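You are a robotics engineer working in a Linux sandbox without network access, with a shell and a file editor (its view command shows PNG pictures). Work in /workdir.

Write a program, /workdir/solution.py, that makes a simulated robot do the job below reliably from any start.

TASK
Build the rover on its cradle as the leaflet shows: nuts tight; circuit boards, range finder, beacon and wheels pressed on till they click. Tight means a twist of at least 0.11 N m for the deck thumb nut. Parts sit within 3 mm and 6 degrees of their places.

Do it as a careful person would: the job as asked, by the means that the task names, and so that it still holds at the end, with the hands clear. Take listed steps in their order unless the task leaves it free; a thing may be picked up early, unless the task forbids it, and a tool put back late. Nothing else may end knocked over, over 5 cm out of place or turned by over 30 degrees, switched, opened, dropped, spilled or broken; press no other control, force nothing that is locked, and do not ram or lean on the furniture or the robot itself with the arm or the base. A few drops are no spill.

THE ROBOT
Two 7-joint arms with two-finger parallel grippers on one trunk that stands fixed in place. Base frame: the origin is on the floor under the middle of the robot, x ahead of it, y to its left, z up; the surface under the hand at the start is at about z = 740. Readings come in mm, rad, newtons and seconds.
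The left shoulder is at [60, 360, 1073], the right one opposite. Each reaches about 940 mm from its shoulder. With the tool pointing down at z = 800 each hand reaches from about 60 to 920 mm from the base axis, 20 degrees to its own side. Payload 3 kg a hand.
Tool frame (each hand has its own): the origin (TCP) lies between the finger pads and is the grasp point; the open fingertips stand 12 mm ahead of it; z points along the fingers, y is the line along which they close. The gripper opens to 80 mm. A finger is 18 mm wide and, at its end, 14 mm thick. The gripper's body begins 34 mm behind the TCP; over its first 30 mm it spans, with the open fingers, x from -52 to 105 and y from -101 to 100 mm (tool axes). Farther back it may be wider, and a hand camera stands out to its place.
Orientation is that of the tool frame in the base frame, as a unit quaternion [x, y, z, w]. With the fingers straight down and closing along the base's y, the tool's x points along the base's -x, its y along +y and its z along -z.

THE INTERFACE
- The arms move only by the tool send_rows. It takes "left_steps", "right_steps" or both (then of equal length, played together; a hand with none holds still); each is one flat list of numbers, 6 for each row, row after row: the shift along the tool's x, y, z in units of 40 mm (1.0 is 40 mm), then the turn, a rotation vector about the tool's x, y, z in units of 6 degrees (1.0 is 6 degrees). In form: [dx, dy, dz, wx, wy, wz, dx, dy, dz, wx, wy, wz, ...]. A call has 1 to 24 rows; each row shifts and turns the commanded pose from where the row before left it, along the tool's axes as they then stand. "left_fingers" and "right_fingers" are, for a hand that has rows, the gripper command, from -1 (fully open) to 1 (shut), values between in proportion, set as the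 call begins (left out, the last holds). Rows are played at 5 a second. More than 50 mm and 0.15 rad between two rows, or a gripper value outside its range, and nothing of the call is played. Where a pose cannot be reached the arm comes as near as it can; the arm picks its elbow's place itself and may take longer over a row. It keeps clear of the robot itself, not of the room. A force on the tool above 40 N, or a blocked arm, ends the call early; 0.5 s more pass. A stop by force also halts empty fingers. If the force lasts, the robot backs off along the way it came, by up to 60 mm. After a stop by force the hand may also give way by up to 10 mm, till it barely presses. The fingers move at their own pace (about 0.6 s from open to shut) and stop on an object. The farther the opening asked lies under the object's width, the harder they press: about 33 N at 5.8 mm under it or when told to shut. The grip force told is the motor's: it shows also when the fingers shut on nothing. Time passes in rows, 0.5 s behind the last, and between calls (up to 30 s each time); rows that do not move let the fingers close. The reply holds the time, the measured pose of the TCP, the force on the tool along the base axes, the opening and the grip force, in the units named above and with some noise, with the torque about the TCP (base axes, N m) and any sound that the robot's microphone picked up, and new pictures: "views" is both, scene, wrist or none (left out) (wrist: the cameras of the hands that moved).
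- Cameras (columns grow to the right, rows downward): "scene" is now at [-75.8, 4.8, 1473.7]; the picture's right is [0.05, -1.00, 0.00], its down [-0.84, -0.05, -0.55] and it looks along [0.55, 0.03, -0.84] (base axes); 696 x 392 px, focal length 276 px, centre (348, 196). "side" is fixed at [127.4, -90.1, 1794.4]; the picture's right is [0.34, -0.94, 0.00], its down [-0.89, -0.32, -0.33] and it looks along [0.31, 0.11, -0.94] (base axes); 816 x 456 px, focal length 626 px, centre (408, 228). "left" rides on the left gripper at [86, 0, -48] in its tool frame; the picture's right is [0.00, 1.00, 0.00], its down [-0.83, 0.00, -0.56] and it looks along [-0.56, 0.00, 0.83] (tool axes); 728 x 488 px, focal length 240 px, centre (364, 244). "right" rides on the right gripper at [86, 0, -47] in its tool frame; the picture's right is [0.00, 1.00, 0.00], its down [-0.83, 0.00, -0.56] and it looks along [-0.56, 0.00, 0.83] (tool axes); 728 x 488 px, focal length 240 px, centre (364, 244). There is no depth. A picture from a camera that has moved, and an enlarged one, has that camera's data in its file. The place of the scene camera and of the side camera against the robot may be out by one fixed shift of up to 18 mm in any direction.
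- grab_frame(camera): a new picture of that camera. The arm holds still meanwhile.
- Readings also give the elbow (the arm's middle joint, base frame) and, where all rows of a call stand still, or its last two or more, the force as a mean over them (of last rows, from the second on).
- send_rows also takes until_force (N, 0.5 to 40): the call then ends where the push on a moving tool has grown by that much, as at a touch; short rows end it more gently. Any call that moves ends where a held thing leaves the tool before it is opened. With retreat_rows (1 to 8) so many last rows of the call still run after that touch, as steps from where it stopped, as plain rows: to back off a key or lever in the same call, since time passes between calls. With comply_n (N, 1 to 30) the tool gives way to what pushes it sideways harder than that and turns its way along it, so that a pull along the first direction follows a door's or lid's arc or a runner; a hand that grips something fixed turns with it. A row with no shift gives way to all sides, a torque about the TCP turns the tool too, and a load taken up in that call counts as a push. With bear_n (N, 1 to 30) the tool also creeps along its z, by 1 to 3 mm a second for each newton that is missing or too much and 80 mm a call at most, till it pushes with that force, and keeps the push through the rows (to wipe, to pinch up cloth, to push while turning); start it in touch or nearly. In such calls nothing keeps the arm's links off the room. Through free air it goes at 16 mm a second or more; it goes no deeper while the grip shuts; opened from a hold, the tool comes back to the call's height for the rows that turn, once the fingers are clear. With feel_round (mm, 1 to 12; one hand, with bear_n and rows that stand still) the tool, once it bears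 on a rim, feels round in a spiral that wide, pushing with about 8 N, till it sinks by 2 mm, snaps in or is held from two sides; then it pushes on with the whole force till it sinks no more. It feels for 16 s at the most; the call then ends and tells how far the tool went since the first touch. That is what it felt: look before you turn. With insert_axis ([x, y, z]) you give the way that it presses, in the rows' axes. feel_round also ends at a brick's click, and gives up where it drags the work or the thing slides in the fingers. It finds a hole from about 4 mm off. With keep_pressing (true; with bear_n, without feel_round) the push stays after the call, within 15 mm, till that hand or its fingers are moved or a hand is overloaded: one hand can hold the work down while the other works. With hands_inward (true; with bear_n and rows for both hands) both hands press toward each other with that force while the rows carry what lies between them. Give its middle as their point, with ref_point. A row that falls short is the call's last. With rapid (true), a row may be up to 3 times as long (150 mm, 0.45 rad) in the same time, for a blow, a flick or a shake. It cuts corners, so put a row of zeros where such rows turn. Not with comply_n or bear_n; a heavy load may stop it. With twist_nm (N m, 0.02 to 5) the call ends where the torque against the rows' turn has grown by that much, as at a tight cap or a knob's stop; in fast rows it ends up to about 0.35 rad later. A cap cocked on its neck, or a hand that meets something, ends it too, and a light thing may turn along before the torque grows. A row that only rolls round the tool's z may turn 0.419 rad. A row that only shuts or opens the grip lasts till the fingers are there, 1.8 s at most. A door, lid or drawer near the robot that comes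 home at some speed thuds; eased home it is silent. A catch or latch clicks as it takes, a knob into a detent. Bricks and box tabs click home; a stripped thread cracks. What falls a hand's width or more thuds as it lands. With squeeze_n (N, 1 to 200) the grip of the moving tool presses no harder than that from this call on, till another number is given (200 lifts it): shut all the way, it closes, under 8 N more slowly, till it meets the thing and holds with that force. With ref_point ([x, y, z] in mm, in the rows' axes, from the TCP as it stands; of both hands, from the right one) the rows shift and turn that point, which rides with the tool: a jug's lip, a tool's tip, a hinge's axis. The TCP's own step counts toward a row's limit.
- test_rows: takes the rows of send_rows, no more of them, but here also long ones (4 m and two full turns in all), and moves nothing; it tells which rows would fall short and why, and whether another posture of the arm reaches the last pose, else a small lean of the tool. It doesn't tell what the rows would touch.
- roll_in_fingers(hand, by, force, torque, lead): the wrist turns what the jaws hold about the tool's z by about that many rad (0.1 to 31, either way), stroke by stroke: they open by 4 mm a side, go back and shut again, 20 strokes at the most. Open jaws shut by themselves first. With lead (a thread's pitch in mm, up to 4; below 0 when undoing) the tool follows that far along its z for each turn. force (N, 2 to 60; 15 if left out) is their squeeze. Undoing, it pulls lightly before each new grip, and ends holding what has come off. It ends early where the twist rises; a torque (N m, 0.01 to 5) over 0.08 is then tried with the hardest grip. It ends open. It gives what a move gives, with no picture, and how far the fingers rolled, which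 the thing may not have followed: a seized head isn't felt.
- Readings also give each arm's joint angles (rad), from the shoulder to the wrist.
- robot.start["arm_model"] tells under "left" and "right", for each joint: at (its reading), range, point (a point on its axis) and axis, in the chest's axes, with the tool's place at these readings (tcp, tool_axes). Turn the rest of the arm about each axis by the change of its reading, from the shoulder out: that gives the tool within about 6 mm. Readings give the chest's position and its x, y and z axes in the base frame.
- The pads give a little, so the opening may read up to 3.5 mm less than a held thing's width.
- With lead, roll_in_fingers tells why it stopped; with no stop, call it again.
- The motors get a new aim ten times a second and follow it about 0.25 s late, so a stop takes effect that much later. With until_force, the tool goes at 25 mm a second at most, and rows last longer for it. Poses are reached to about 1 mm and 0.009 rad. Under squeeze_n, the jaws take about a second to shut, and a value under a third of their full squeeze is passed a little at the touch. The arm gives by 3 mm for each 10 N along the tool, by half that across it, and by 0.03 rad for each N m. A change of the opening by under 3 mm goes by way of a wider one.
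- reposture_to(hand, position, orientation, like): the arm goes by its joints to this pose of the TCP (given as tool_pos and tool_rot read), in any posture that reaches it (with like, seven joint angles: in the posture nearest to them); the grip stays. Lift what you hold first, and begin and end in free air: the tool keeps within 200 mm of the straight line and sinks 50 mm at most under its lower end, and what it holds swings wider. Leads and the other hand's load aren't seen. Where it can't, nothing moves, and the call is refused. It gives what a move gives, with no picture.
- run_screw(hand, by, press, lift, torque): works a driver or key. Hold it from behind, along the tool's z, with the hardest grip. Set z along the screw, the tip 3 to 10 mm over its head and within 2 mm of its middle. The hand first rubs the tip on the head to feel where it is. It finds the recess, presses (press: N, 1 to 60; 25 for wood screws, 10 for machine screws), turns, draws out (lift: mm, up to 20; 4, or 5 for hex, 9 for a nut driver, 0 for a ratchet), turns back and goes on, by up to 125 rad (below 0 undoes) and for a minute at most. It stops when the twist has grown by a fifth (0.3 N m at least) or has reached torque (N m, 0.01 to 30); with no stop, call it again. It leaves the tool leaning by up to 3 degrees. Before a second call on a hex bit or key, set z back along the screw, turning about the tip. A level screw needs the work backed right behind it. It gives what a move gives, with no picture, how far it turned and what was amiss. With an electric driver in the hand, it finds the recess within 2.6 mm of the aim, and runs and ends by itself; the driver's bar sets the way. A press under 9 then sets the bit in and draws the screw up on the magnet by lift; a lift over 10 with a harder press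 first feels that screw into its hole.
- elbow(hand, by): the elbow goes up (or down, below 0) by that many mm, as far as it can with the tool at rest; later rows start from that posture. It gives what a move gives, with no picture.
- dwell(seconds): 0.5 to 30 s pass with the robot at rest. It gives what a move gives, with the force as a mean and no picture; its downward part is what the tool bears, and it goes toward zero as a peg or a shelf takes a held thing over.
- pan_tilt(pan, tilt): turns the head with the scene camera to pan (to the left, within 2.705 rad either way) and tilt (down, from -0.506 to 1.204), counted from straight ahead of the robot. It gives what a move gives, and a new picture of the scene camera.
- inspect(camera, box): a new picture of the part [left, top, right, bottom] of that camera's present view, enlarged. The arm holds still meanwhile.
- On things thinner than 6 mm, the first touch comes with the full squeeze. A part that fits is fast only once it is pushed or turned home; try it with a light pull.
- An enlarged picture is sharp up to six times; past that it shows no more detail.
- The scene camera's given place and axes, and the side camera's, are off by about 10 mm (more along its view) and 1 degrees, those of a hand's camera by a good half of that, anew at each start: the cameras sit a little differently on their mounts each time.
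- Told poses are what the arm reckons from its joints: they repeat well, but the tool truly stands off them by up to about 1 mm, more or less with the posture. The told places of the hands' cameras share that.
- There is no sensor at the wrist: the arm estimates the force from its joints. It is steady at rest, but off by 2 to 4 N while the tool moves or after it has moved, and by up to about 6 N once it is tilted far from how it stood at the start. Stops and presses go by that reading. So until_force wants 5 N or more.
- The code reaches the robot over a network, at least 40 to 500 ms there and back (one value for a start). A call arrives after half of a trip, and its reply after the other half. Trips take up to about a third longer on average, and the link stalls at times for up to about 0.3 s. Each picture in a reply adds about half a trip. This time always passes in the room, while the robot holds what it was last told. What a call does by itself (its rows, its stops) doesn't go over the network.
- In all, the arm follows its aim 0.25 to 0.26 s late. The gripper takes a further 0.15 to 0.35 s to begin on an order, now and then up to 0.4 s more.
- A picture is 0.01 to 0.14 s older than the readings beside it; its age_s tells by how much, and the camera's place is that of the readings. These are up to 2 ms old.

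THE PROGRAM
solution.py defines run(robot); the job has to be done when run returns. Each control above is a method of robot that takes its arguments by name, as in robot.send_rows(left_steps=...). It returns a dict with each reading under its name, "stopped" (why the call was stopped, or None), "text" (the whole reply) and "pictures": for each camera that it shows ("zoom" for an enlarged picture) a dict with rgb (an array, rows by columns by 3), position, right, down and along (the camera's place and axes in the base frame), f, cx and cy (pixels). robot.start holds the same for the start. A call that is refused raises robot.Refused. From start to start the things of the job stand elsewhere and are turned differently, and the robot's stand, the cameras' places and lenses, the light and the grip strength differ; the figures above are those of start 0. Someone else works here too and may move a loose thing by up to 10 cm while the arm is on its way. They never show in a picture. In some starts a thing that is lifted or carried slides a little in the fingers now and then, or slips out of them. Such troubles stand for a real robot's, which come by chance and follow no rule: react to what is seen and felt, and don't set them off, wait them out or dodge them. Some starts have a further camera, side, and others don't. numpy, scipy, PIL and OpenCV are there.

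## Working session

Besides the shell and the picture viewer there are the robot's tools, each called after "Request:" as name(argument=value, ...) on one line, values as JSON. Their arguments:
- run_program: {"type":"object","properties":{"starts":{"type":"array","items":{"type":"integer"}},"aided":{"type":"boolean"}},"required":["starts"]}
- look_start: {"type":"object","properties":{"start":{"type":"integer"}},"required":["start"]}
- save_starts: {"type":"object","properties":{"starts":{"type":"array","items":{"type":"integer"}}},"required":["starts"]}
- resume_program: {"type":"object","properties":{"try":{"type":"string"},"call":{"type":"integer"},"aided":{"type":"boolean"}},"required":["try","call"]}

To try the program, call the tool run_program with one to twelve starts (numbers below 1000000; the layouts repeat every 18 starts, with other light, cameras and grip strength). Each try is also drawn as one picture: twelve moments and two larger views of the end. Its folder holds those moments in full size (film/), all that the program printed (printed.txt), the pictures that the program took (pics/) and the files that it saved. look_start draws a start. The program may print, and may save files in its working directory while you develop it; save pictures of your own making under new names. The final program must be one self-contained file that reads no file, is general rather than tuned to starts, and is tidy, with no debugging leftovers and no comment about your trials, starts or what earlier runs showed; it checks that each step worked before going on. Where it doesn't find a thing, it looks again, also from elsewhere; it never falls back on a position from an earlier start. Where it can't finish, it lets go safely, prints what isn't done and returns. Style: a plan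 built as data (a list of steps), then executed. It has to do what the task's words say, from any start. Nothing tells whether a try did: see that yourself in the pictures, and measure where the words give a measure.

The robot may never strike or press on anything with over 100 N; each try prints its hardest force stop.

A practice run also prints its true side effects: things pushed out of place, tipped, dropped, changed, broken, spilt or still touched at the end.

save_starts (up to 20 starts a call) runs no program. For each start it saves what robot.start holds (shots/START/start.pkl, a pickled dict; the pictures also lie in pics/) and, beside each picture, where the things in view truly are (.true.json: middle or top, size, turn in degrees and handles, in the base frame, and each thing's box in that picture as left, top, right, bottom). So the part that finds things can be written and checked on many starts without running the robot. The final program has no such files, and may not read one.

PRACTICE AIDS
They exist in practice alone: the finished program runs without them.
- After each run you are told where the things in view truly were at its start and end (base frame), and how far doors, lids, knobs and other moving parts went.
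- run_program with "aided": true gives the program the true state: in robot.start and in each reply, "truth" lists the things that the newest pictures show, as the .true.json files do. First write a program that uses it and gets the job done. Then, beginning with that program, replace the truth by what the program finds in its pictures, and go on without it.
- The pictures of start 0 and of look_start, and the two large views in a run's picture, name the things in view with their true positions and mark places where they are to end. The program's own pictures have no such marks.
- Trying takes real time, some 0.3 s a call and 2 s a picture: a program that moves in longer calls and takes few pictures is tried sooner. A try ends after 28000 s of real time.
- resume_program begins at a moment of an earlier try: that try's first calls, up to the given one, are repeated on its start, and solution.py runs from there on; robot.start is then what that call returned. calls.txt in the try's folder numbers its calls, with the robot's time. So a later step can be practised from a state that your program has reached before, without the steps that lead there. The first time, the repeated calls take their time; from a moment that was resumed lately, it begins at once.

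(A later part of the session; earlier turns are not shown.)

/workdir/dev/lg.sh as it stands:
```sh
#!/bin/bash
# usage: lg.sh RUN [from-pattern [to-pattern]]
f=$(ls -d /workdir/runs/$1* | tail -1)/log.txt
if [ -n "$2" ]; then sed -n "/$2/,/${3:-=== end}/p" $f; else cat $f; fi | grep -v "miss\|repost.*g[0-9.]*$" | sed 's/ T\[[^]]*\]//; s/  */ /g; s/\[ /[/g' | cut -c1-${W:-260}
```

```bash
cd /workdir; W=220 dev/lg.sh 019_start146 "=== beacon" "^#360" | grep -v 'spot \(deck\|wheel\|shield\|battery\|controller\|nut\|motor\|spacer\)' | head -30; grep -n "spot beacon" runs/019_start146/log.txt | head -5; grep "^===" runs/019_start146/log.txt
```

```text
=== beacon after call 340 real 3168s cpu 79s
 plan right beacon direct=True c=0.6 w=22 take [433.47 -243.23 768.76] [180. 0. -43.5] leave [696.19 -154.27 822.81] [-180. -0.1 -45.3] q=[0.31 0.69 -0. 1.73 -0. 0.72 -2.04] 0.3s
#342 1341s send_r r 1 {'right_fingers': 0.28} -> [433.7, -243.2, 878.4] F[0.9, 2.2, -1.4] w29.3 g0.1
 spot beacon v[343]
 spot beacon v[344]
 !! TROUBLE the part is not where it was
#347 1351s send_r l 1 {'left_fingers': -1.0} -> [601.4, 135.8, 1071.4] F[-1.6, -0.5, 0.9] w79.9 g0.1
#355 1363s send_r r 1 {'right_fingers': -1.0} -> [598.9, -442.6, 1071.3] F[0.0, 1.2, 2.0] w79.7 g0.1
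 rover v[348, 356] s=0.37 d=[0.59 1.28 0.93] [0.2 0. 0.2] at [630.79 -152.5 776.68] [-0. 0. -0.1]
 spot beacon v[349, 350]
 spot finder v[349, 350] | 0.42 [492.21 101.09 755.39] [-42.6 89.8 -98.1]
 rover v[363, 370] s=0.37 d=[0.18 -0.16 0.19] [-0. -0. -0.] at [630.97 -152.66 776.87] [-0. 0. -0.2]
 spot beacon v[364, 365]
 spot finder v[364, 365] | 0.42 [492.85 100.67 755.52] [-39.2 89.7 -94.7]
 rover v[377, 384] s=0.23 NO d=[0. 0. 0.] [0. 0. 0.] at [630.97 -152.66 776.87] [-0. 0. -0.2]
 spot beacon v[378, 379]
 spot finder v[378, 379] | 0.43 [492.23 100.97 756.41] [-81.8 89.8 -137.3]
 rover v[391, 398] s=0.39 d=[-1.9 0.02 -0.09] [0. 0. 0.1] at [629.07 -152.65 776.78] [-0. 0. -0.1]
 spot beacon v[392, 393]
 spot finder v[392, 393] | 0.40 [491.98 100.67 755.42] [-54.6 89.6 -110. ]
 !! TROUBLE the part is not to be found
 rover v[405, 412] s=0.38 d=[1.69 -0.02 -0.21] [-0. 0. -0.1] at [630.76 -152.66 776.57] [-0. 0. -0.1]
 spot beacon v[406, 407]
 spot finder v[406, 407] | 0.41 [492.37 100.93 755.75] [-47.2 89.7 -102.7]
 rover v[419, 426] s=0.33 d=[-1.71 -2.13 -0.03] [0. -0. 0.6] at [629.05 -154.8 776.54] [0. -0. 0.4]
 spot beacon v[420, 421]
 spot finder v[420, 421] | 0.44 [492.83 101.19 755.91] [-71.3 89.7 -126.8]
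 rover v[433, 440] s=0.41 d=[0.6 1.94 0.12] [-0. 0. -0.5] at [629.65 -152.85 776.66] [-0. 0. -0.]
 spot beacon v[434, 435]
 spot finder v[434, 435] | 0.41 [492.53 100.81 754.93] [39.9 89.8 -15.7]
17:   spot beacon v[15, 16] | 0.43 [ 433.47 -243.23  748.58] [-0.9  0.5  1.5]
675:   spot beacon v[343]
676:   spot beacon v[344]
691:   spot beacon v[349, 350]
706:   spot beacon v[364, 365]
=== battery after call 25 real 189s cpu 22s
=== left motor after call 46 real 313s cpu 27s
=== right motor after call 66 real 396s cpu 32s
=== rear left spacer after call 86 real 483s cpu 35s
=== rear right spacer after call 107 real 560s cpu 40s
=== front left spacer after call 127 real 639s cpu 47s
=== front right spacer after call 148 real 706s cpu 50s
=== deck after call 170 real 800s cpu 53s
=== rear left nut after call 190 real 843s cpu 57s
=== rear right nut after call 219 real 1245s cpu 61s
=== front left nut after call 246 real 1740s cpu 64s
=== front right nut after call 273 real 2249s cpu 68s
=== controller after call 304 real 3028s cpu 71s
=== shield after call 323 real 3097s cpu 75s
=== beacon after call 340 real 3168s cpu 79s
=== end real 5735s cpu 710s
```

View /workdir/runs/019_start146/film.png

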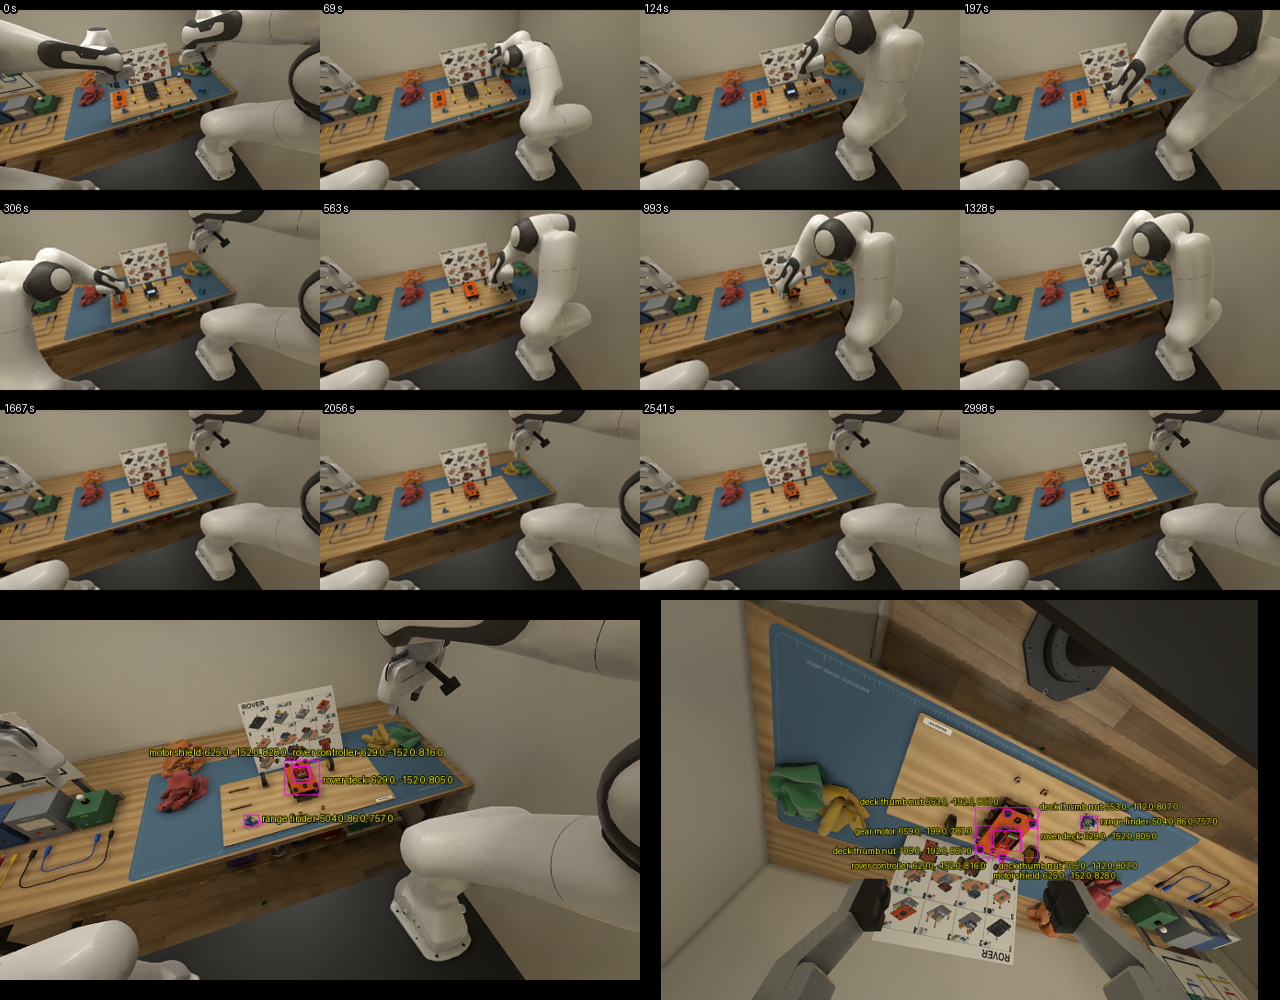

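```bash
cd /workdir; ls runs | tail -15; tail -15 v/rand1.txt; wc -l src/*.py; ps aux | grep python | head
```

```text
018_start133
018_start134
018_start135
019_start144
019_start145
019_start146
019_start147
019_start151
019_start152
019_start154
019_start155
019_start156
019_start159
019_start160
019_start161
  File "/workdir/dev/t_rand.py", line 33, in pick
    _pk(self,step); m=self.move; PICKS.append(self.held.kind.name)
    ~~~^^^^^^^^^^^
  File "/workdir/src/g_job.py", line 257, in pick
    thing, self.move = self.choose(step)
                       ~~~~~~~~~~~^^^^^^
  File "/workdir/src/g_job.py", line 163, in choose
    options = [(thing, move) for thing in wanted if (move := self.plan(step, thing))]
                                                             ~~~~~~~~~^^^^^^^^^^^^^
  File "/workdir/src/g_job.py", line 203, in plan
    move = choose_move(self.arms, relief, kind, starts, goals, LEANS, np.repeat(costs, len(ways)))
  File "/workdir/src/f_plan.py", line 156, in choose_move
    takes, leaves = starts @ grips[:, None], goals @ grips[:, None]
                                             ~~~~~~^~~~~~~~~~~~~~~~
ValueError: matmul: Input operand 1 has a mismatch in its core dimension 0, with gufunc signature (n?,k),(k,m?)->(n?,m?) (size 4 is different from 0)
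  189 src/a_geom.py
  252 src/b_view.py
  141 src/c_parts.py
  270 src/d_find.py
  157 src/e_arm.py
  188 src/f_plan.py
  498 src/g_job.py
 1695 total
agent    12434  0.0  0.0   4320  2632 ?        S    04:30   0:00 grep python
```

```bash
cd /workdir; head -60 runs/019_start147/log.txt | cut -c1-230
```

```text
#1 2s repost l   -> [399.9, 400.3, 1179.7] F[1.2, -1.0, -0.5] T[0.06, 0.37, 0.17] w80.1 g0.0
#2 4s send_r l 1 {'left_fingers': 0.7} -> [400.1, 400.3, 1179.7] F[1.7, -0.4, -0.2] T[-0.07, 0.49, 0.17] w12.0 g0.0
#4 6s send_r l 1 {'left_fingers': -1.0} -> [400.1, 400.3, 1179.7] F[1.9, -0.3, -0.3] T[-0.1, 0.52, 0.18] w79.8 g0.0
#6 8s repost r   -> [400.0, -400.0, 1179.6] F[1.8, -0.1, 1.5] T[0.13, 0.3, 0.1] w80.1 g0.1
#7 10s send_r r 1 {'right_fingers': 0.7} -> [400.2, -400.0, 1179.7] F[2.5, -0.6, 2.1] T[0.14, 0.39, 0.06] w12.0 g0.0
#9 12s send_r r 1 {'right_fingers': -1.0} -> [400.2, -400.0, 1179.7] F[3.0, -0.9, 1.8] T[0.15, 0.44, 0.04] w79.8 g0.1
#13 18s repost l   -> [652.4, 284.1, 1063.5] F[0.0, 0.8, -0.9] T[-0.09, 0.05, 0.18] w79.8 g0.1
#19 24s repost l   -> [400.1, 399.8, 1180.5] F[2.4, 0.3, -1.2] T[-0.05, 0.4, 0.13] w79.8 g0.0
#20 28s repost r   -> [654.0, -294.5, 1063.9] F[3.2, 0.7, 1.3] T[-0.09, 0.29, 0.17] w79.8 g0.0
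   rover v[14, 21] s=0.46 d=[-3.25  7.09 10.42] [ 0.   0.  -0.3] at [679.85   1.48 777.9 ] [ 0.   0.  -0.1]
   spot deck v[15, 16] | 0.59 [750.92 304.95 754.5 ] [  -2.4   -8.8 -166.4]
   spot wheel v[15, 16] | 0.46 [739.99 150.25 780.  ] [-11.2 -89.9 100.9] | 0.43 [ 741.12 -147.68  778.4 ] [ 80.4 -88.3   9.6]
   spot shield v[15, 16] | 0.53 [ 475.66 -295.71  744.43] [ -2.5 -18.    7.1]
   spot battery v[15, 16] | 0.60 [ 716.94 -380.05  740.76] [  0.1   0.3 101.2]
   spot controller v[15, 16] | 0.41 [ 744.33 -219.89  744.04] [-1.9  1.6 69. ]
   spot motor v[15, 16] | 0.52 [631.2  148.72 759.54] [-1.5  0.6 -0.3] | 0.50 [ 631.53 -146.4   761.07] [-178.4    2.7    0.2]
   spot beacon v[15, 16] | 0.40 [ 499.03 -165.41  749.85] [0.9 2.  0.1]
   spot finder v[15, 16] | 0.25 [530.65 -66.71 746.31] [   0.6   -0.1 -107.4]
   spot nut v[15, 16] | 0.51 [ 463.13 -239.62  741.96] [-1.9 -0.6  4.6] | 0.50 [ 623.29 -382.07  741.99] [-0.2 -0.3  2.2] | 0.48 [ 834.09 -284.94  741.97] [-0.6  0.7 -0.3] | 0.43 [ 625.89 -197.29  762.02] [-178.8   -0.2   -2. ]
   spot spacer v[15, 16] | 0.60 [602.59 351.71 746.71] [-45.4  84.   45.5] | 0.51 [479.44 -10.64 754.11] [ 1.6 -0.6  5.1] | 0.49 [458.96 176.07 752.89] [-0.1 -0.5 -4. ] | 0.49 [498.05 296.99 760.92] [-0.5 -0.8 -0.6]
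=== battery after call 25 real 133s cpu 21s
   plan right battery direct=True c=0.4 w=70 take [ 716.94 -380.05  762.4 ] [180.    0.  101.2] leave [642.85   1.53 798.41] [-180.     0.    -0.1] q=[ 0.55  0.78  0.    1.63  0.    0.72 -2.59] 0.1s
#26 49s repost r   -> [717.5, -380.2, 872.5] F[1.4, -0.1, 1.0] T[0.05, 0.18, -0.03] w79.8 g0.1
#27 51s send_r r 8 {'right_fingers': -0.92} -> [717.1, -380.1, 872.1] F[2.4, 0.0, -0.5] T[0.03, 0.18, 0.03] w76.8 g0.1
   spot battery v[28] | 0.64 [ 717.36 -381.45  739.72] [  0.1   0.1 101.3]
   plan right battery direct=True c=0.2 w=70 take [ 717.36 -381.45  762.4 ] [-180.     0.   101.2] leave [642.85   1.53 798.41] [-180.     0.    -0.1] q=[ 0.55  0.78  0.    1.63  0.    0.72 -2.59] 0.1s
#29 54s send_r r 3  -> [717.2, -381.6, 803.5] F[1.1, -0.8, 1.8] T[0.22, 0.04, -0.11] w76.8 g0.0
      miss [-0.16 -0.15  1.1 ] [ 0.  -0.2 -0.1]
   refit battery v[28, 30] s=0.53 d=[ 0.01  0.32 -1.22] [-0.  -0.   0.2]
#31 56s send_r r 1  -> [717.2, -381.3, 781.9] F[1.7, -1.1, -0.2] T[0.22, 0.18, 0.23] w76.8 g0.1
      miss [-0.17 -0.16 -1.29] [0.  0.4 0.5]
#32 57s send_r r 1 {'until_force': 8} -> [717.3, -380.7, 762.0] F[2.4, -1.3, 0.3] T[0.23, 0.31, 0.05] w76.8 g0.0
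      miss [-0.07  0.44  0.81] [ 0.  -0.2 -0.2]
#33 59s send_r r 1 {'right_fingers': 1.0} -> [717.2, -380.8, 761.7] F[1.5, 0.0, 0.4] T[0.1, 0.22, 0.13] w69.3 g40.3
#34 60s send_r r 3  -> [717.1, -381.1, 821.5] F[2.2, -0.5, 0.3] T[0.25, 0.25, -0.07] w69.3 g40.8
      miss [ 0.07 -0.27 -0.2 ] [0. 0. 0.]
#35 62s repost r   -> [717.0, -381.1, 870.5] F[2.4, -0.5, -2.2] T[0.21, 0.27, -0.05] w69.3 g40.8
#36 68s repost r   -> [643.5, 1.5, 854.7] F[1.8, -0.1, -0.3] T[0.16, 0.09, 0.03] w69.3 g41.2
#37 69s send_r r 1  -> [643.1, 1.5, 845.3] F[2.2, -1.1, -0.4] T[0.16, 0.22, 0.03] w69.3 g40.9
      miss [-0.11 -0.02  0.38] [-0.   0.1  0.2]
   refit battery v[38] s=0.61 d=[-0.3   0.08 -0.86] [ 0.2 -0.1  0.3]
   refit battery v[38] s=0.62 d=[-0.33  0.07 -0.89] [ 0.2 -0.1  0.3]
   rover v[38] s=0.68 d=[ 0.44 -0.17 -2.13] [-0.  -0.2  0. ] at [680.28   1.31 775.77] [-0.  -0.2 -0.1]
   refit chassis v[38] s=0.69 d=[-0.01 -0.   -0.02] [ 0. -0. -0.]
#39 72s send_r r 2  -> [644.0, 1.1, 809.9] F[1.9, 1.3, -0.7] T[-0.05, 0.32, 0.11] w69.3 g40.7
      miss [ 0.19 -0.27 -0.57] [-0.3 -0.1 -0. ]
   refit battery v[40] s=0.69 d=[0.08 0.05 0.01] [ 0.  -0.1 -0.2]
   refit battery v[40] s=0.69 d=[ 0.06  0.06 -0.01] [ 0.  -0.2 -0.1]
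   rover v[38, 40] s=0.58 d=[-0.17 -0.27 -0.21] [ 0.2  0.  -0.1] at [680.11   1.04 775.54] [ 0.2 -0.2 -0.2]
   refit chassis v[38, 40] s=0.59 d=[ 0.   -0.01  0.  ] [ 0. -0. -0.]
#41 74s send_r r 1  -> [642.7, 1.2, 807.9] F[2.2, -2.2, -2.0] T[0.33, 0.24, 0.07] w69.3 g40.4
      miss [-0.93  0.22  0.65] [0.3 0.2 0.1]
#42 76s send_r r 7 {'until_force': 8} -> [643.9, 1.2, 797.6] F[-0.3, -1.5, 6.1] T[-0.05, 0.22, 0.05] w69.3 g40.9
      miss [0.21 0.16 3.35] [-0.2 -0.1 -0. ]
   short 0.35 off [0.22 0.18 0.  ] [-0.2 -0.1 -0. ]
#43 78s send_r r 1 {'right_fingers': -0.88} -> [644.0, 1.0, 797.6] F[2.3, 0.6, -0.3] T[-0.01, 0.22, 0.04] w75.3 g0.2
#44 79s send_r r 2  -> [643.6, 1.5, 839.0] F[1.8, -0.8, 0.8] T[0.18, 0.27, -0.08] w75.3 g0.1
      miss [-0.4   0.41 -3.6 ] [-0.1  0.  -0. ]
   rover v[45] s=0.66 d=[-0.44 -0.02 -0.16] [-0.2  0.   0.1] at [679.67   1.01 775.38] [ 0.  -0.2 -0.1]
   refit chassis v[45] s=0.67 d=[-0.01 -0.   -0.01] [ 0. -0.  0.]
```

```bash
cd /workdir; sed -n 60,175p runs/019_start147/log.txt | cut -c1-210; grep -n "^===" runs/019_start147/log.txt; cat runs/019_start147/printed.txt | head -40
```

```text
   refit chassis v[45] s=0.67 d=[-0.01 -0.   -0.01] [ 0. -0.  0.]
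   refit battery v[45] s=0.74 d=[0.36 0.23 0.31] [ 0.   0.3 -0.2]
#46 81s send_r r 2  -> [644.4, 1.2, 866.4] F[3.3, -1.6, -0.1] T[0.23, 0.33, -0.05] w75.3 g0.1
      miss [ 0.8  -0.41  0.06] [0. 0. 0.]
   SEATED [0.36 0.23 0.31] [ 0.   0.3 -0.2]
=== left motor after call 46 real 241s cpu 26s
   plan left motor direct=True c=0.8 w=19.0 take [636.2  148.69 769.74] [-180.     0.   179.7] leave [715.11  40.95 796.95] [180.    0.3 179.9] q=[ 0.45  0.91 -0.    1.39 -0.    0.83  0.45] 0.1s
   plan right motor direct=False c=0.6 w=19.0 take [ 637.02 -146.67  770.9 ] [ 178.4   -2.7 -179.8] leave [ 594.31 -278.88  769.74] [-180.    0. -180.] q=[0.15 0.54 0.   2.22 0.   0.38 0.15] 1.0s
#47 86s repost r   -> [399.6, -400.0, 1179.7] F[3.1, 0.5, -0.4] T[0.08, 0.32, 0.1] w75.3 g0.1
#48 89s repost l   -> [635.9, 148.0, 879.2] F[1.3, -1.0, -1.0] T[0.07, 0.31, 0.15] w79.8 g0.1
#49 91s send_r l 1 {'left_fingers': 0.35} -> [635.9, 148.5, 879.5] F[0.6, -0.4, -1.2] T[0.07, 0.29, 0.2] w26.4 g0.0
   spot motor v[50] | 0.47 [631.9  148.77 757.01] [-0.1 -0.3 -0.2]
   plan left motor direct=True c=0.5 w=19.0 take [636.78 148.77 769.74] [180.    0.  179.8] leave [715.11  40.95 796.95] [180.    0.3 179.9] q=[ 0.45  0.91 -0.    1.39 -0.    0.83  0.45] 0.1s
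#51 93s send_r l 3  -> [637.5, 148.3, 810.5] F[-0.3, 0.2, -0.8] T[0.13, 0.2, 0.19] w26.4 g0.0
      miss [ 0.72 -0.47  0.76] [0.  0.1 0.2]
   refit motor v[50, 52] s=0.24 d=[-0.7   0.06 -0.88] [ 0.2  0.4 -0. ]
   !! TROUBLE the part has moved
#53 95s send_r l 3  -> [636.6, 149.0, 864.9] F[0.0, 0.8, -1.4] T[-0.04, 0.12, 0.03] w26.4 g0.1
      miss [-0.9   0.7  -1.44] [ 0.  -0.2  0. ]
   plan right motor direct=True c=1.2 w=19.0 take [636.07 148.83 769.74] [-180.     0.   179.7] leave [715.11  40.95 796.95] [180.    0.3 179.9] q=[ 0.55  1.06 -0.    1.11 -0.    0.96  0.55] 0.1s
   plan right motor direct=False c=0.6 w=19.0 take [ 637.02 -146.67  770.9 ] [ 178.4   -2.7 -179.8] leave [ 594.31 -278.88  769.74] [-180.    0. -180.] q=[0.15 0.54 0.   2.22 0.   0.38 0.15] 1.0s
#54 99s repost l   -> [399.4, 400.1, 1180.1] F[0.5, -0.1, -0.4] T[-0.12, 0.21, 0.14] w26.4 g0.0
#55 103s repost r   -> [636.0, 149.3, 880.0] F[1.5, -0.3, 2.6] T[0.13, 0.18, -0.01] w75.3 g0.0
#56 105s send_r r 1 {'right_fingers': 0.35} -> [636.1, 149.2, 880.2] F[2.4, -0.4, 0.3] T[0.11, 0.24, -0.02] w25.8 g0.1
   spot motor v[57] | 0.49 [601.35 215.78 758.65] [ 0.2 -0.1 -7. ]
   plan left motor direct=True c=0.6 w=19.0 take [606.32 215.17 769.74] [180.   0.  -7.] leave [715.11  40.95 796.95] [-180.    -0.3   -0.1] q=[ 0.45  0.91 -0.    1.39 -0.    0.83 -2.69] 0.1s
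#58 110s repost r   -> [399.2, -399.9, 1180.2] F[2.3, 0.0, 0.2] T[0.26, 0.31, 0.05] w25.8 g0.1
#59 114s repost l   -> [606.4, 215.3, 879.8] F[-0.4, 1.2, 0.3] T[-0.14, 0.07, 0.17] w26.4 g0.1
   spot motor v[60] | 0.52 [601.86 214.58 757.93] [ 0.2  0.  -7. ]
   refit motor v[57, 60] s=0.46 d=[-0.09  1.37 -0.14] [-0.1 -0.6 -0.3]
   plan left motor direct=True c=0.3 w=19.0 take [606.72 215.32 769.74] [180.    0.   -7.3] leave [715.11  40.95 796.95] [-180.    -0.3   -0.1] q=[ 0.45  0.91 -0.    1.39 -0.    0.83 -2.69] 0.1s
#61 116s send_r l 3  -> [606.8, 214.9, 810.3] F[0.8, 0.2, -1.3] T[-0.18, 0.29, 0.23] w26.4 g0.0
      miss [ 0.08 -0.42  0.56] [-0.3  0.  -0.3]
   refit motor v[57, 60, 62] s=0.45 d=[ 0.02 -1.36 -1.42] [0.3 0.2 0.4]
#63 118s send_r l 1  -> [606.3, 214.3, 789.0] F[0.1, -0.9, -2.0] T[-0.13, 0.27, 0.09] w26.4 g0.0
      miss [-0.39  0.33 -1.32] [ 0.2  0.1 -0.3]
#64 120s send_r l 1 {'until_force': 8} -> [606.3, 213.6, 768.9] F[1.1, 0.1, -0.7] T[-0.05, 0.27, 0.26] w26.4 g0.1
      miss [-0.39 -0.37  0.58] [ 0.2 -0.   0.1]
#65 121s send_r l 1 {'left_fingers': 1.0} -> [606.7, 213.5, 768.7] F[0.3, 0.2, -0.8] T[-0.07, 0.16, 0.13] w18.3 g40.9
#66 122s send_r l 3  -> [606.3, 214.3, 828.5] F[-0.1, -0.2, -1.4] T[-0.15, 0.2, 0.15] w18.3 g40.6
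      miss [-0.43  0.56 -0.2 ] [ 0.1  0.1 -0. ]
#67 124s repost l   -> [714.7, 40.9, 854.3] F[0.4, 0.3, -2.4] T[-0.05, 0.2, 0.1] w18.3 g40.8
#68 125s send_r l 1  -> [715.7, 41.1, 844.1] F[0.6, 1.3, -1.1] T[-0.01, 0.3, 0.12] w18.3 g41.5
      miss [ 0.62  0.18 -0.23] [0.3 0.3 0.3]
   refit motor v[69] s=0.53 d=[ 0.8  -0.08  0.33] [-0.2 -0.5 -0.2]
   refit motor v[69] s=0.53 d=[ 0.87 -0.08  0.38] [-0.3 -0.5 -0.2]
   rover v[69] s=0.69 d=[-0.05 -0.75 -0.24] [ 0.1  0.2 -0.1] at [679.61   0.26 775.13] [ 0.1 -0.1 -0.1]
   refit chassis v[69] s=0.69 d=[-0.02  0.01  0.  ] [ 0. -0. -0.]
#70 128s send_r l 2  -> [714.5, 39.8, 811.4] F[0.2, -0.3, -1.2] T[-0.11, 0.23, 0.22] w18.3 g41.3
      miss [ 0.06 -0.32  0.69] [ 0.  -0.2 -0.2]
   refit motor v[71] s=0.53 d=[0.07 0.04 0.05] [ 0.2  0.  -0.1]
   refit motor v[71] s=0.53 d=[0.19 0.04 0.13] [ 0.2 -0.1 -0.1]
   rover v[69, 71] s=0.69 d=[0.05 0.1  0.05] [-0.1 -0.  -0. ] at [679.65   0.37 775.18] [ 0.1 -0.1 -0.2]
   refit chassis v[69, 71] s=0.68 d=[0.01 0.   0.06] [ 0.1  0.  -0. ]
#72 130s send_r l 1  -> [714.3, 40.2, 806.9] F[-0.1, -0.2, -1.0] T[-0.01, 0.27, 0.11] w18.3 g40.9
      miss [-0.17 -0.02 -0.84] [-0.3  0.3  0.4]
#73 132s send_r l 7 {'until_force': 8} -> [714.3, 40.2, 796.5] F[2.9, -0.8, 2.0] T[0.09, 0.22, 0.12] w18.3 g41.2
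      miss [-0.19 -0.05  2.76] [-0.3 -0.4 -0.2]
   short -0.27 off [-0.19 -0.05  0.03] [-0.3 -0.4 -0.2]
#74 134s send_r l 1 {'left_fingers': 0.4} -> [714.2, 40.5, 794.2] F[0.6, -0.7, -2.1] T[0.25, 0.15, 0.07] w25.5 g12.6
#75 136s send_r l 2  -> [714.3, 40.3, 839.1] F[1.8, -0.6, -1.3] T[0.08, 0.32, 0.16] w25.5 g12.0
      miss [ 0.1   0.16 -0.1 ] [-0.1  0.1  0.1]
   rover v[76] s=0.09 NO d=[0. 0. 0.] [0. 0. 0.] at [679.66   0.37 775.23] [ 0.1 -0.1 -0.2]
   rover v[76] s=0.09 NO d=[0. 0. 0.] [0. 0. 0.] at [679.66   0.37 775.23] [ 0.1 -0.1 -0.2]
   refit motor v[76] s=0.12 d=[ 0.05 -0.8   0.05] [ 2.7  0.7 -2.9]
#77 138s send_r l 2  -> [714.7, 39.5, 873.4] F[0.2, -0.5, -4.0] T[0.06, 0.04, 0.2] w25.8 g13.1
      miss [ 0.4  -0.59 -0.7 ] [-0.1  0.1 -0.1]
   rover v[76, 78] s=0.06 NO d=[0. 0. 0.] [0. 0. 0.] at [679.66   0.37 775.23] [ 0.1 -0.1 -0.2]
   rover v[76, 78] s=0.06 NO d=[0. 0. 0.] [0. 0. 0.] at [679.66   0.37 775.23] [ 0.1 -0.1 -0.2]
   refit motor v[76, 78] s=0.06 d=[-0.03  0.02 -0.81] [-0.2 -0.6 -0.2]
#79 140s send_r l 2  -> [714.5, 39.7, 908.0] F[0.2, -0.2, -5.8] T[0.18, 0.17, 0.2] w25.8 g12.8
      miss [-0.2   0.34 -0.4 ] [0. 0. 0.]
   !! TROUBLE the part is not home
   plan left motor direct=True c=0.3 w=19.0 take [715.25  40.22 798.56] [180.    0.   -0.4] leave [715.26  40.19 799.38] [-179.9   -0.1   -0.2] q=[ 0.46  0.91 -0.    1.39 -0.    0.84 -2.69] 0.1s
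   plan right motor direct=False c=1.0 w=19.0 take [ 637.02 -146.67  770.3 ] [ 178.4   -2.7 -179.8] leave [613.66 154.12 769.13] [-180.    0. -135.] q=[ 0.75  1.07  0.    1.18  0.    0.89 -0.04] 0.7s
#80 142s repost l   -> [714.8, 39.5, 908.5] F[0.4, -0.6, -5.0] T[0.06, 0.17, 0.15] w25.8 g13.0
   spot motor v[81]
   spot motor v[82]
   !! TROUBLE the part is not where it was
#83 149s repost l   -> [650.8, 289.9, 1071.7] F[0.5, -2.8, -4.2] T[0.21, 0.15, 0.06] w25.5 g12.3
#84 151s send_r l 1 {'left_fingers': -1.0} -> [650.0, 289.7, 1071.9] F[1.3, -1.1, -0.8] T[0.17, 0.28, -0.01] w80.1 g0.0 heard: thud KEY heard
#90 156s repost l   -> [399.9, 399.8, 1180.0] F[0.9, -0.3, -2.4] T[0.0, 0.38, 0.05] w80.1 g0.0
#91 160s repost r   -> [649.0, -288.8, 1072.0] F[0.8, 0.4, 1.6] T[-0.08, 0.14, 0.07] w25.8 g0.1
#92 162s send_r r 1 {'right_fingers': -1.0} -> [649.0, -288.7, 1071.7] F[0.0, 0.0, 0.8] T[0.0, 0.08, -0.04] w80.1 g0.0
   rover v[85, 93] s=0.01 NO d=[0. 0. 0.] [0. 0. 0.] at [679.66   0.37 775.23] [ 0.1 -0.1 -0.2]
   spot deck v[86, 87] | 0.56 [752.18 307.77 755.76] [  -0.5   -0.2 -165.9]
   spot wheel v[86, 87] | 0.47 [739.93 150.29 779.74] [-84.5 -88.7 174.4] | 0.46 [ 740.88 -148.35  778.74] [-89.  -88.7 179. ] | 0.26 [530.45 174.68 784.95] [176.7 -76.  -25.9]
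   spot shield v[86, 87] | 0.50 [ 473.65 -297.14  740.05] [ -2.6 -17.4   6.9]
   spot battery v[86, 87]
   spot controller v[86, 87] | 0.42 [ 747.08 -220.52  739.77] [-7.9 -1.4 69.5]
   spot motor v[86, 87] | 0.48 [ 631.56 -146.83  760.9 ] [-178.7    1.2    0.2]
   spot beacon v[86, 87] | 0.38 [ 498.31 -165.75  747.71] [0.8 1.6 2. ]
   spot finder v[86, 87] | 0.26 [530.6  -67.35 745.59] [   1.1   -0.3 -107.5]
   spot nut v[86, 87] | 0.51 [ 462.21 -240.36  739.83] [-1.3 -2.8 -8.5] | 0.48 [ 622.95 -383.37  739.86] [-0.8  0.2 -2.2] | 0.46 [ 834.92 -285.67  739.79] [-0.6 -0.4  0.6] | 0.42 [ 625.77 -197.54  759.79] [-178
   spot spacer v[86, 87] | 0.61 [602.13 352.17 745.1 ] [-55.4  83.8  35.9] | 0.51 [478.18 -12.25 751.17] [ 1.6 -0.4  0.1] | 0.50 [457.65 175.81 750.73] [-0.1 -0.5  2.9] | 0.48 [496.95 297.45 758.72] [-0.2 -0.5 
   plan right motor direct=False c=0.8 w=19.0 take [ 636.56 -146.81  769.13] [-180.     0.  -179.8] leave [613.66 154.12 769.13] [-180.    0. -135.] q=[ 0.75  1.07  0.    1.18  0.    0.89 -0.04] 0.6s
#98 187s repost r   -> [637.0, -146.5, 879.0] F[1.5, -1.2, 1.2] T[0.18, 0.11, -0.15] w80.1 g0.1
#99 188s send_r r 1 {'right_fingers': 0.35} -> [636.5, -146.7, 879.4] F[2.7, -0.7, -0.2] T[0.19, 0.32, -0.1] w25.8 g0.1
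   spot motor v[100] | 0.46 [ 630.73 -147.53  759.19] [179.6   0.7   0.1]
   plan right motor direct=False c=0.5 w=19.0 take [ 635.73 -147.52  769.13] [-180.     0.  -179.9] leave [613.66 154.12 769.13] [-180.    0. -135.] q=[ 0.75  1.07  0.    1.18  0.    0.89 -0.04] 0.7s
#101 192s send_r r 3  -> [636.1, -148.0, 808.9] F[1.1, 0.0, -0.2] T[0.09, 0.16, 0.01] w25.8 g0.1
      miss [ 0.37 -0.48 -0.23] [ 0.  -0.1  0. ]
   refit motor v[100, 102] s=0.52 d=[ 0.22 -0.04  0.31] [-0.4  0.5 -0.1]
#103 193s send_r r 1  -> [636.1, -147.6, 791.4] F[0.0, 0.4, 2.8] T[0.15, -0.03, 0.04] w25.8 g0.0
      miss [ 0.16 -0.04 -0.04] [ 0.  -0.1  0. ]
#104 195s send_r r 1 {'until_force': 8} -> [635.7, -147.6, 769.6] F[2.1, -0.6, -0.2] T[0.14, 0.24, 0.16] w25.8 g0.1
      miss [-0.24 -0.04  0.16] [ 0.  -0.1  0. ]
#105 196s send_r r 1 {'right_fingers': 1.0} -> [635.7, -147.7, 769.5] F[1.4, 0.3, 1.0] T[0.07, 0.17, 0.17] w18.3 g40.8
#106 198s send_r r 3  -> [635.5, -147.9, 829.3] F[3.1, -0.9, -0.1] T[0.34, 0.46, -0.13] w18.3 g40.7
      miss [-0.2 -0.2 -0.2] [0. 0. 0.]
#107 199s repost r   -> [635.5, -148.0, 879.0] F[-0.2, -1.2, -1.4] T[0.23, 0.07, -0.1] w18.3 g40.8
#108 201s repost r   -> [613.8, 154.1, 874.0] F[2.2, 0.5, 0.8] T[0.18, 0.22, 0.06] w18.3 g41.5
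#109 202s repost r   -> [613.8, 153.9, 824.5] F[1.9, -1.1, 1.0] T[0.31, 0.22, 0.02] w18.3 g41.5
#110 203s send_r r 2  -> [613.4, 153.9, 788.7] F[1.5, 1.0, -0.4] T[0.15, 0.22, 0.11] w18.3 g40.6
      miss [-0.09 -0.05 -0.49] [-0.2 -0.3  0.4]
   refit motor v[111] s=0.45 d=[ 0.23  0.42 -0.61] [-0.   0.4 -0. ]
21:=== battery after call 25 real 133s cpu 21s
65:=== left motor after call 46 real 241s cpu 26s
505:=== end real 943s cpu 112s
52 the part has moved; 79 the part is not home; 82 the part is not where it was; 312 the part could not be brought to its place; Not done (the part could not be brought to its place): left motor, right motor, rear left spacer, rear right spacer, front left spacer, front right spacer, deck, rear left nut, rear right nut, front left nut, front right nut, controller, shield, beacon, range finder, left wheel, right wheel
```

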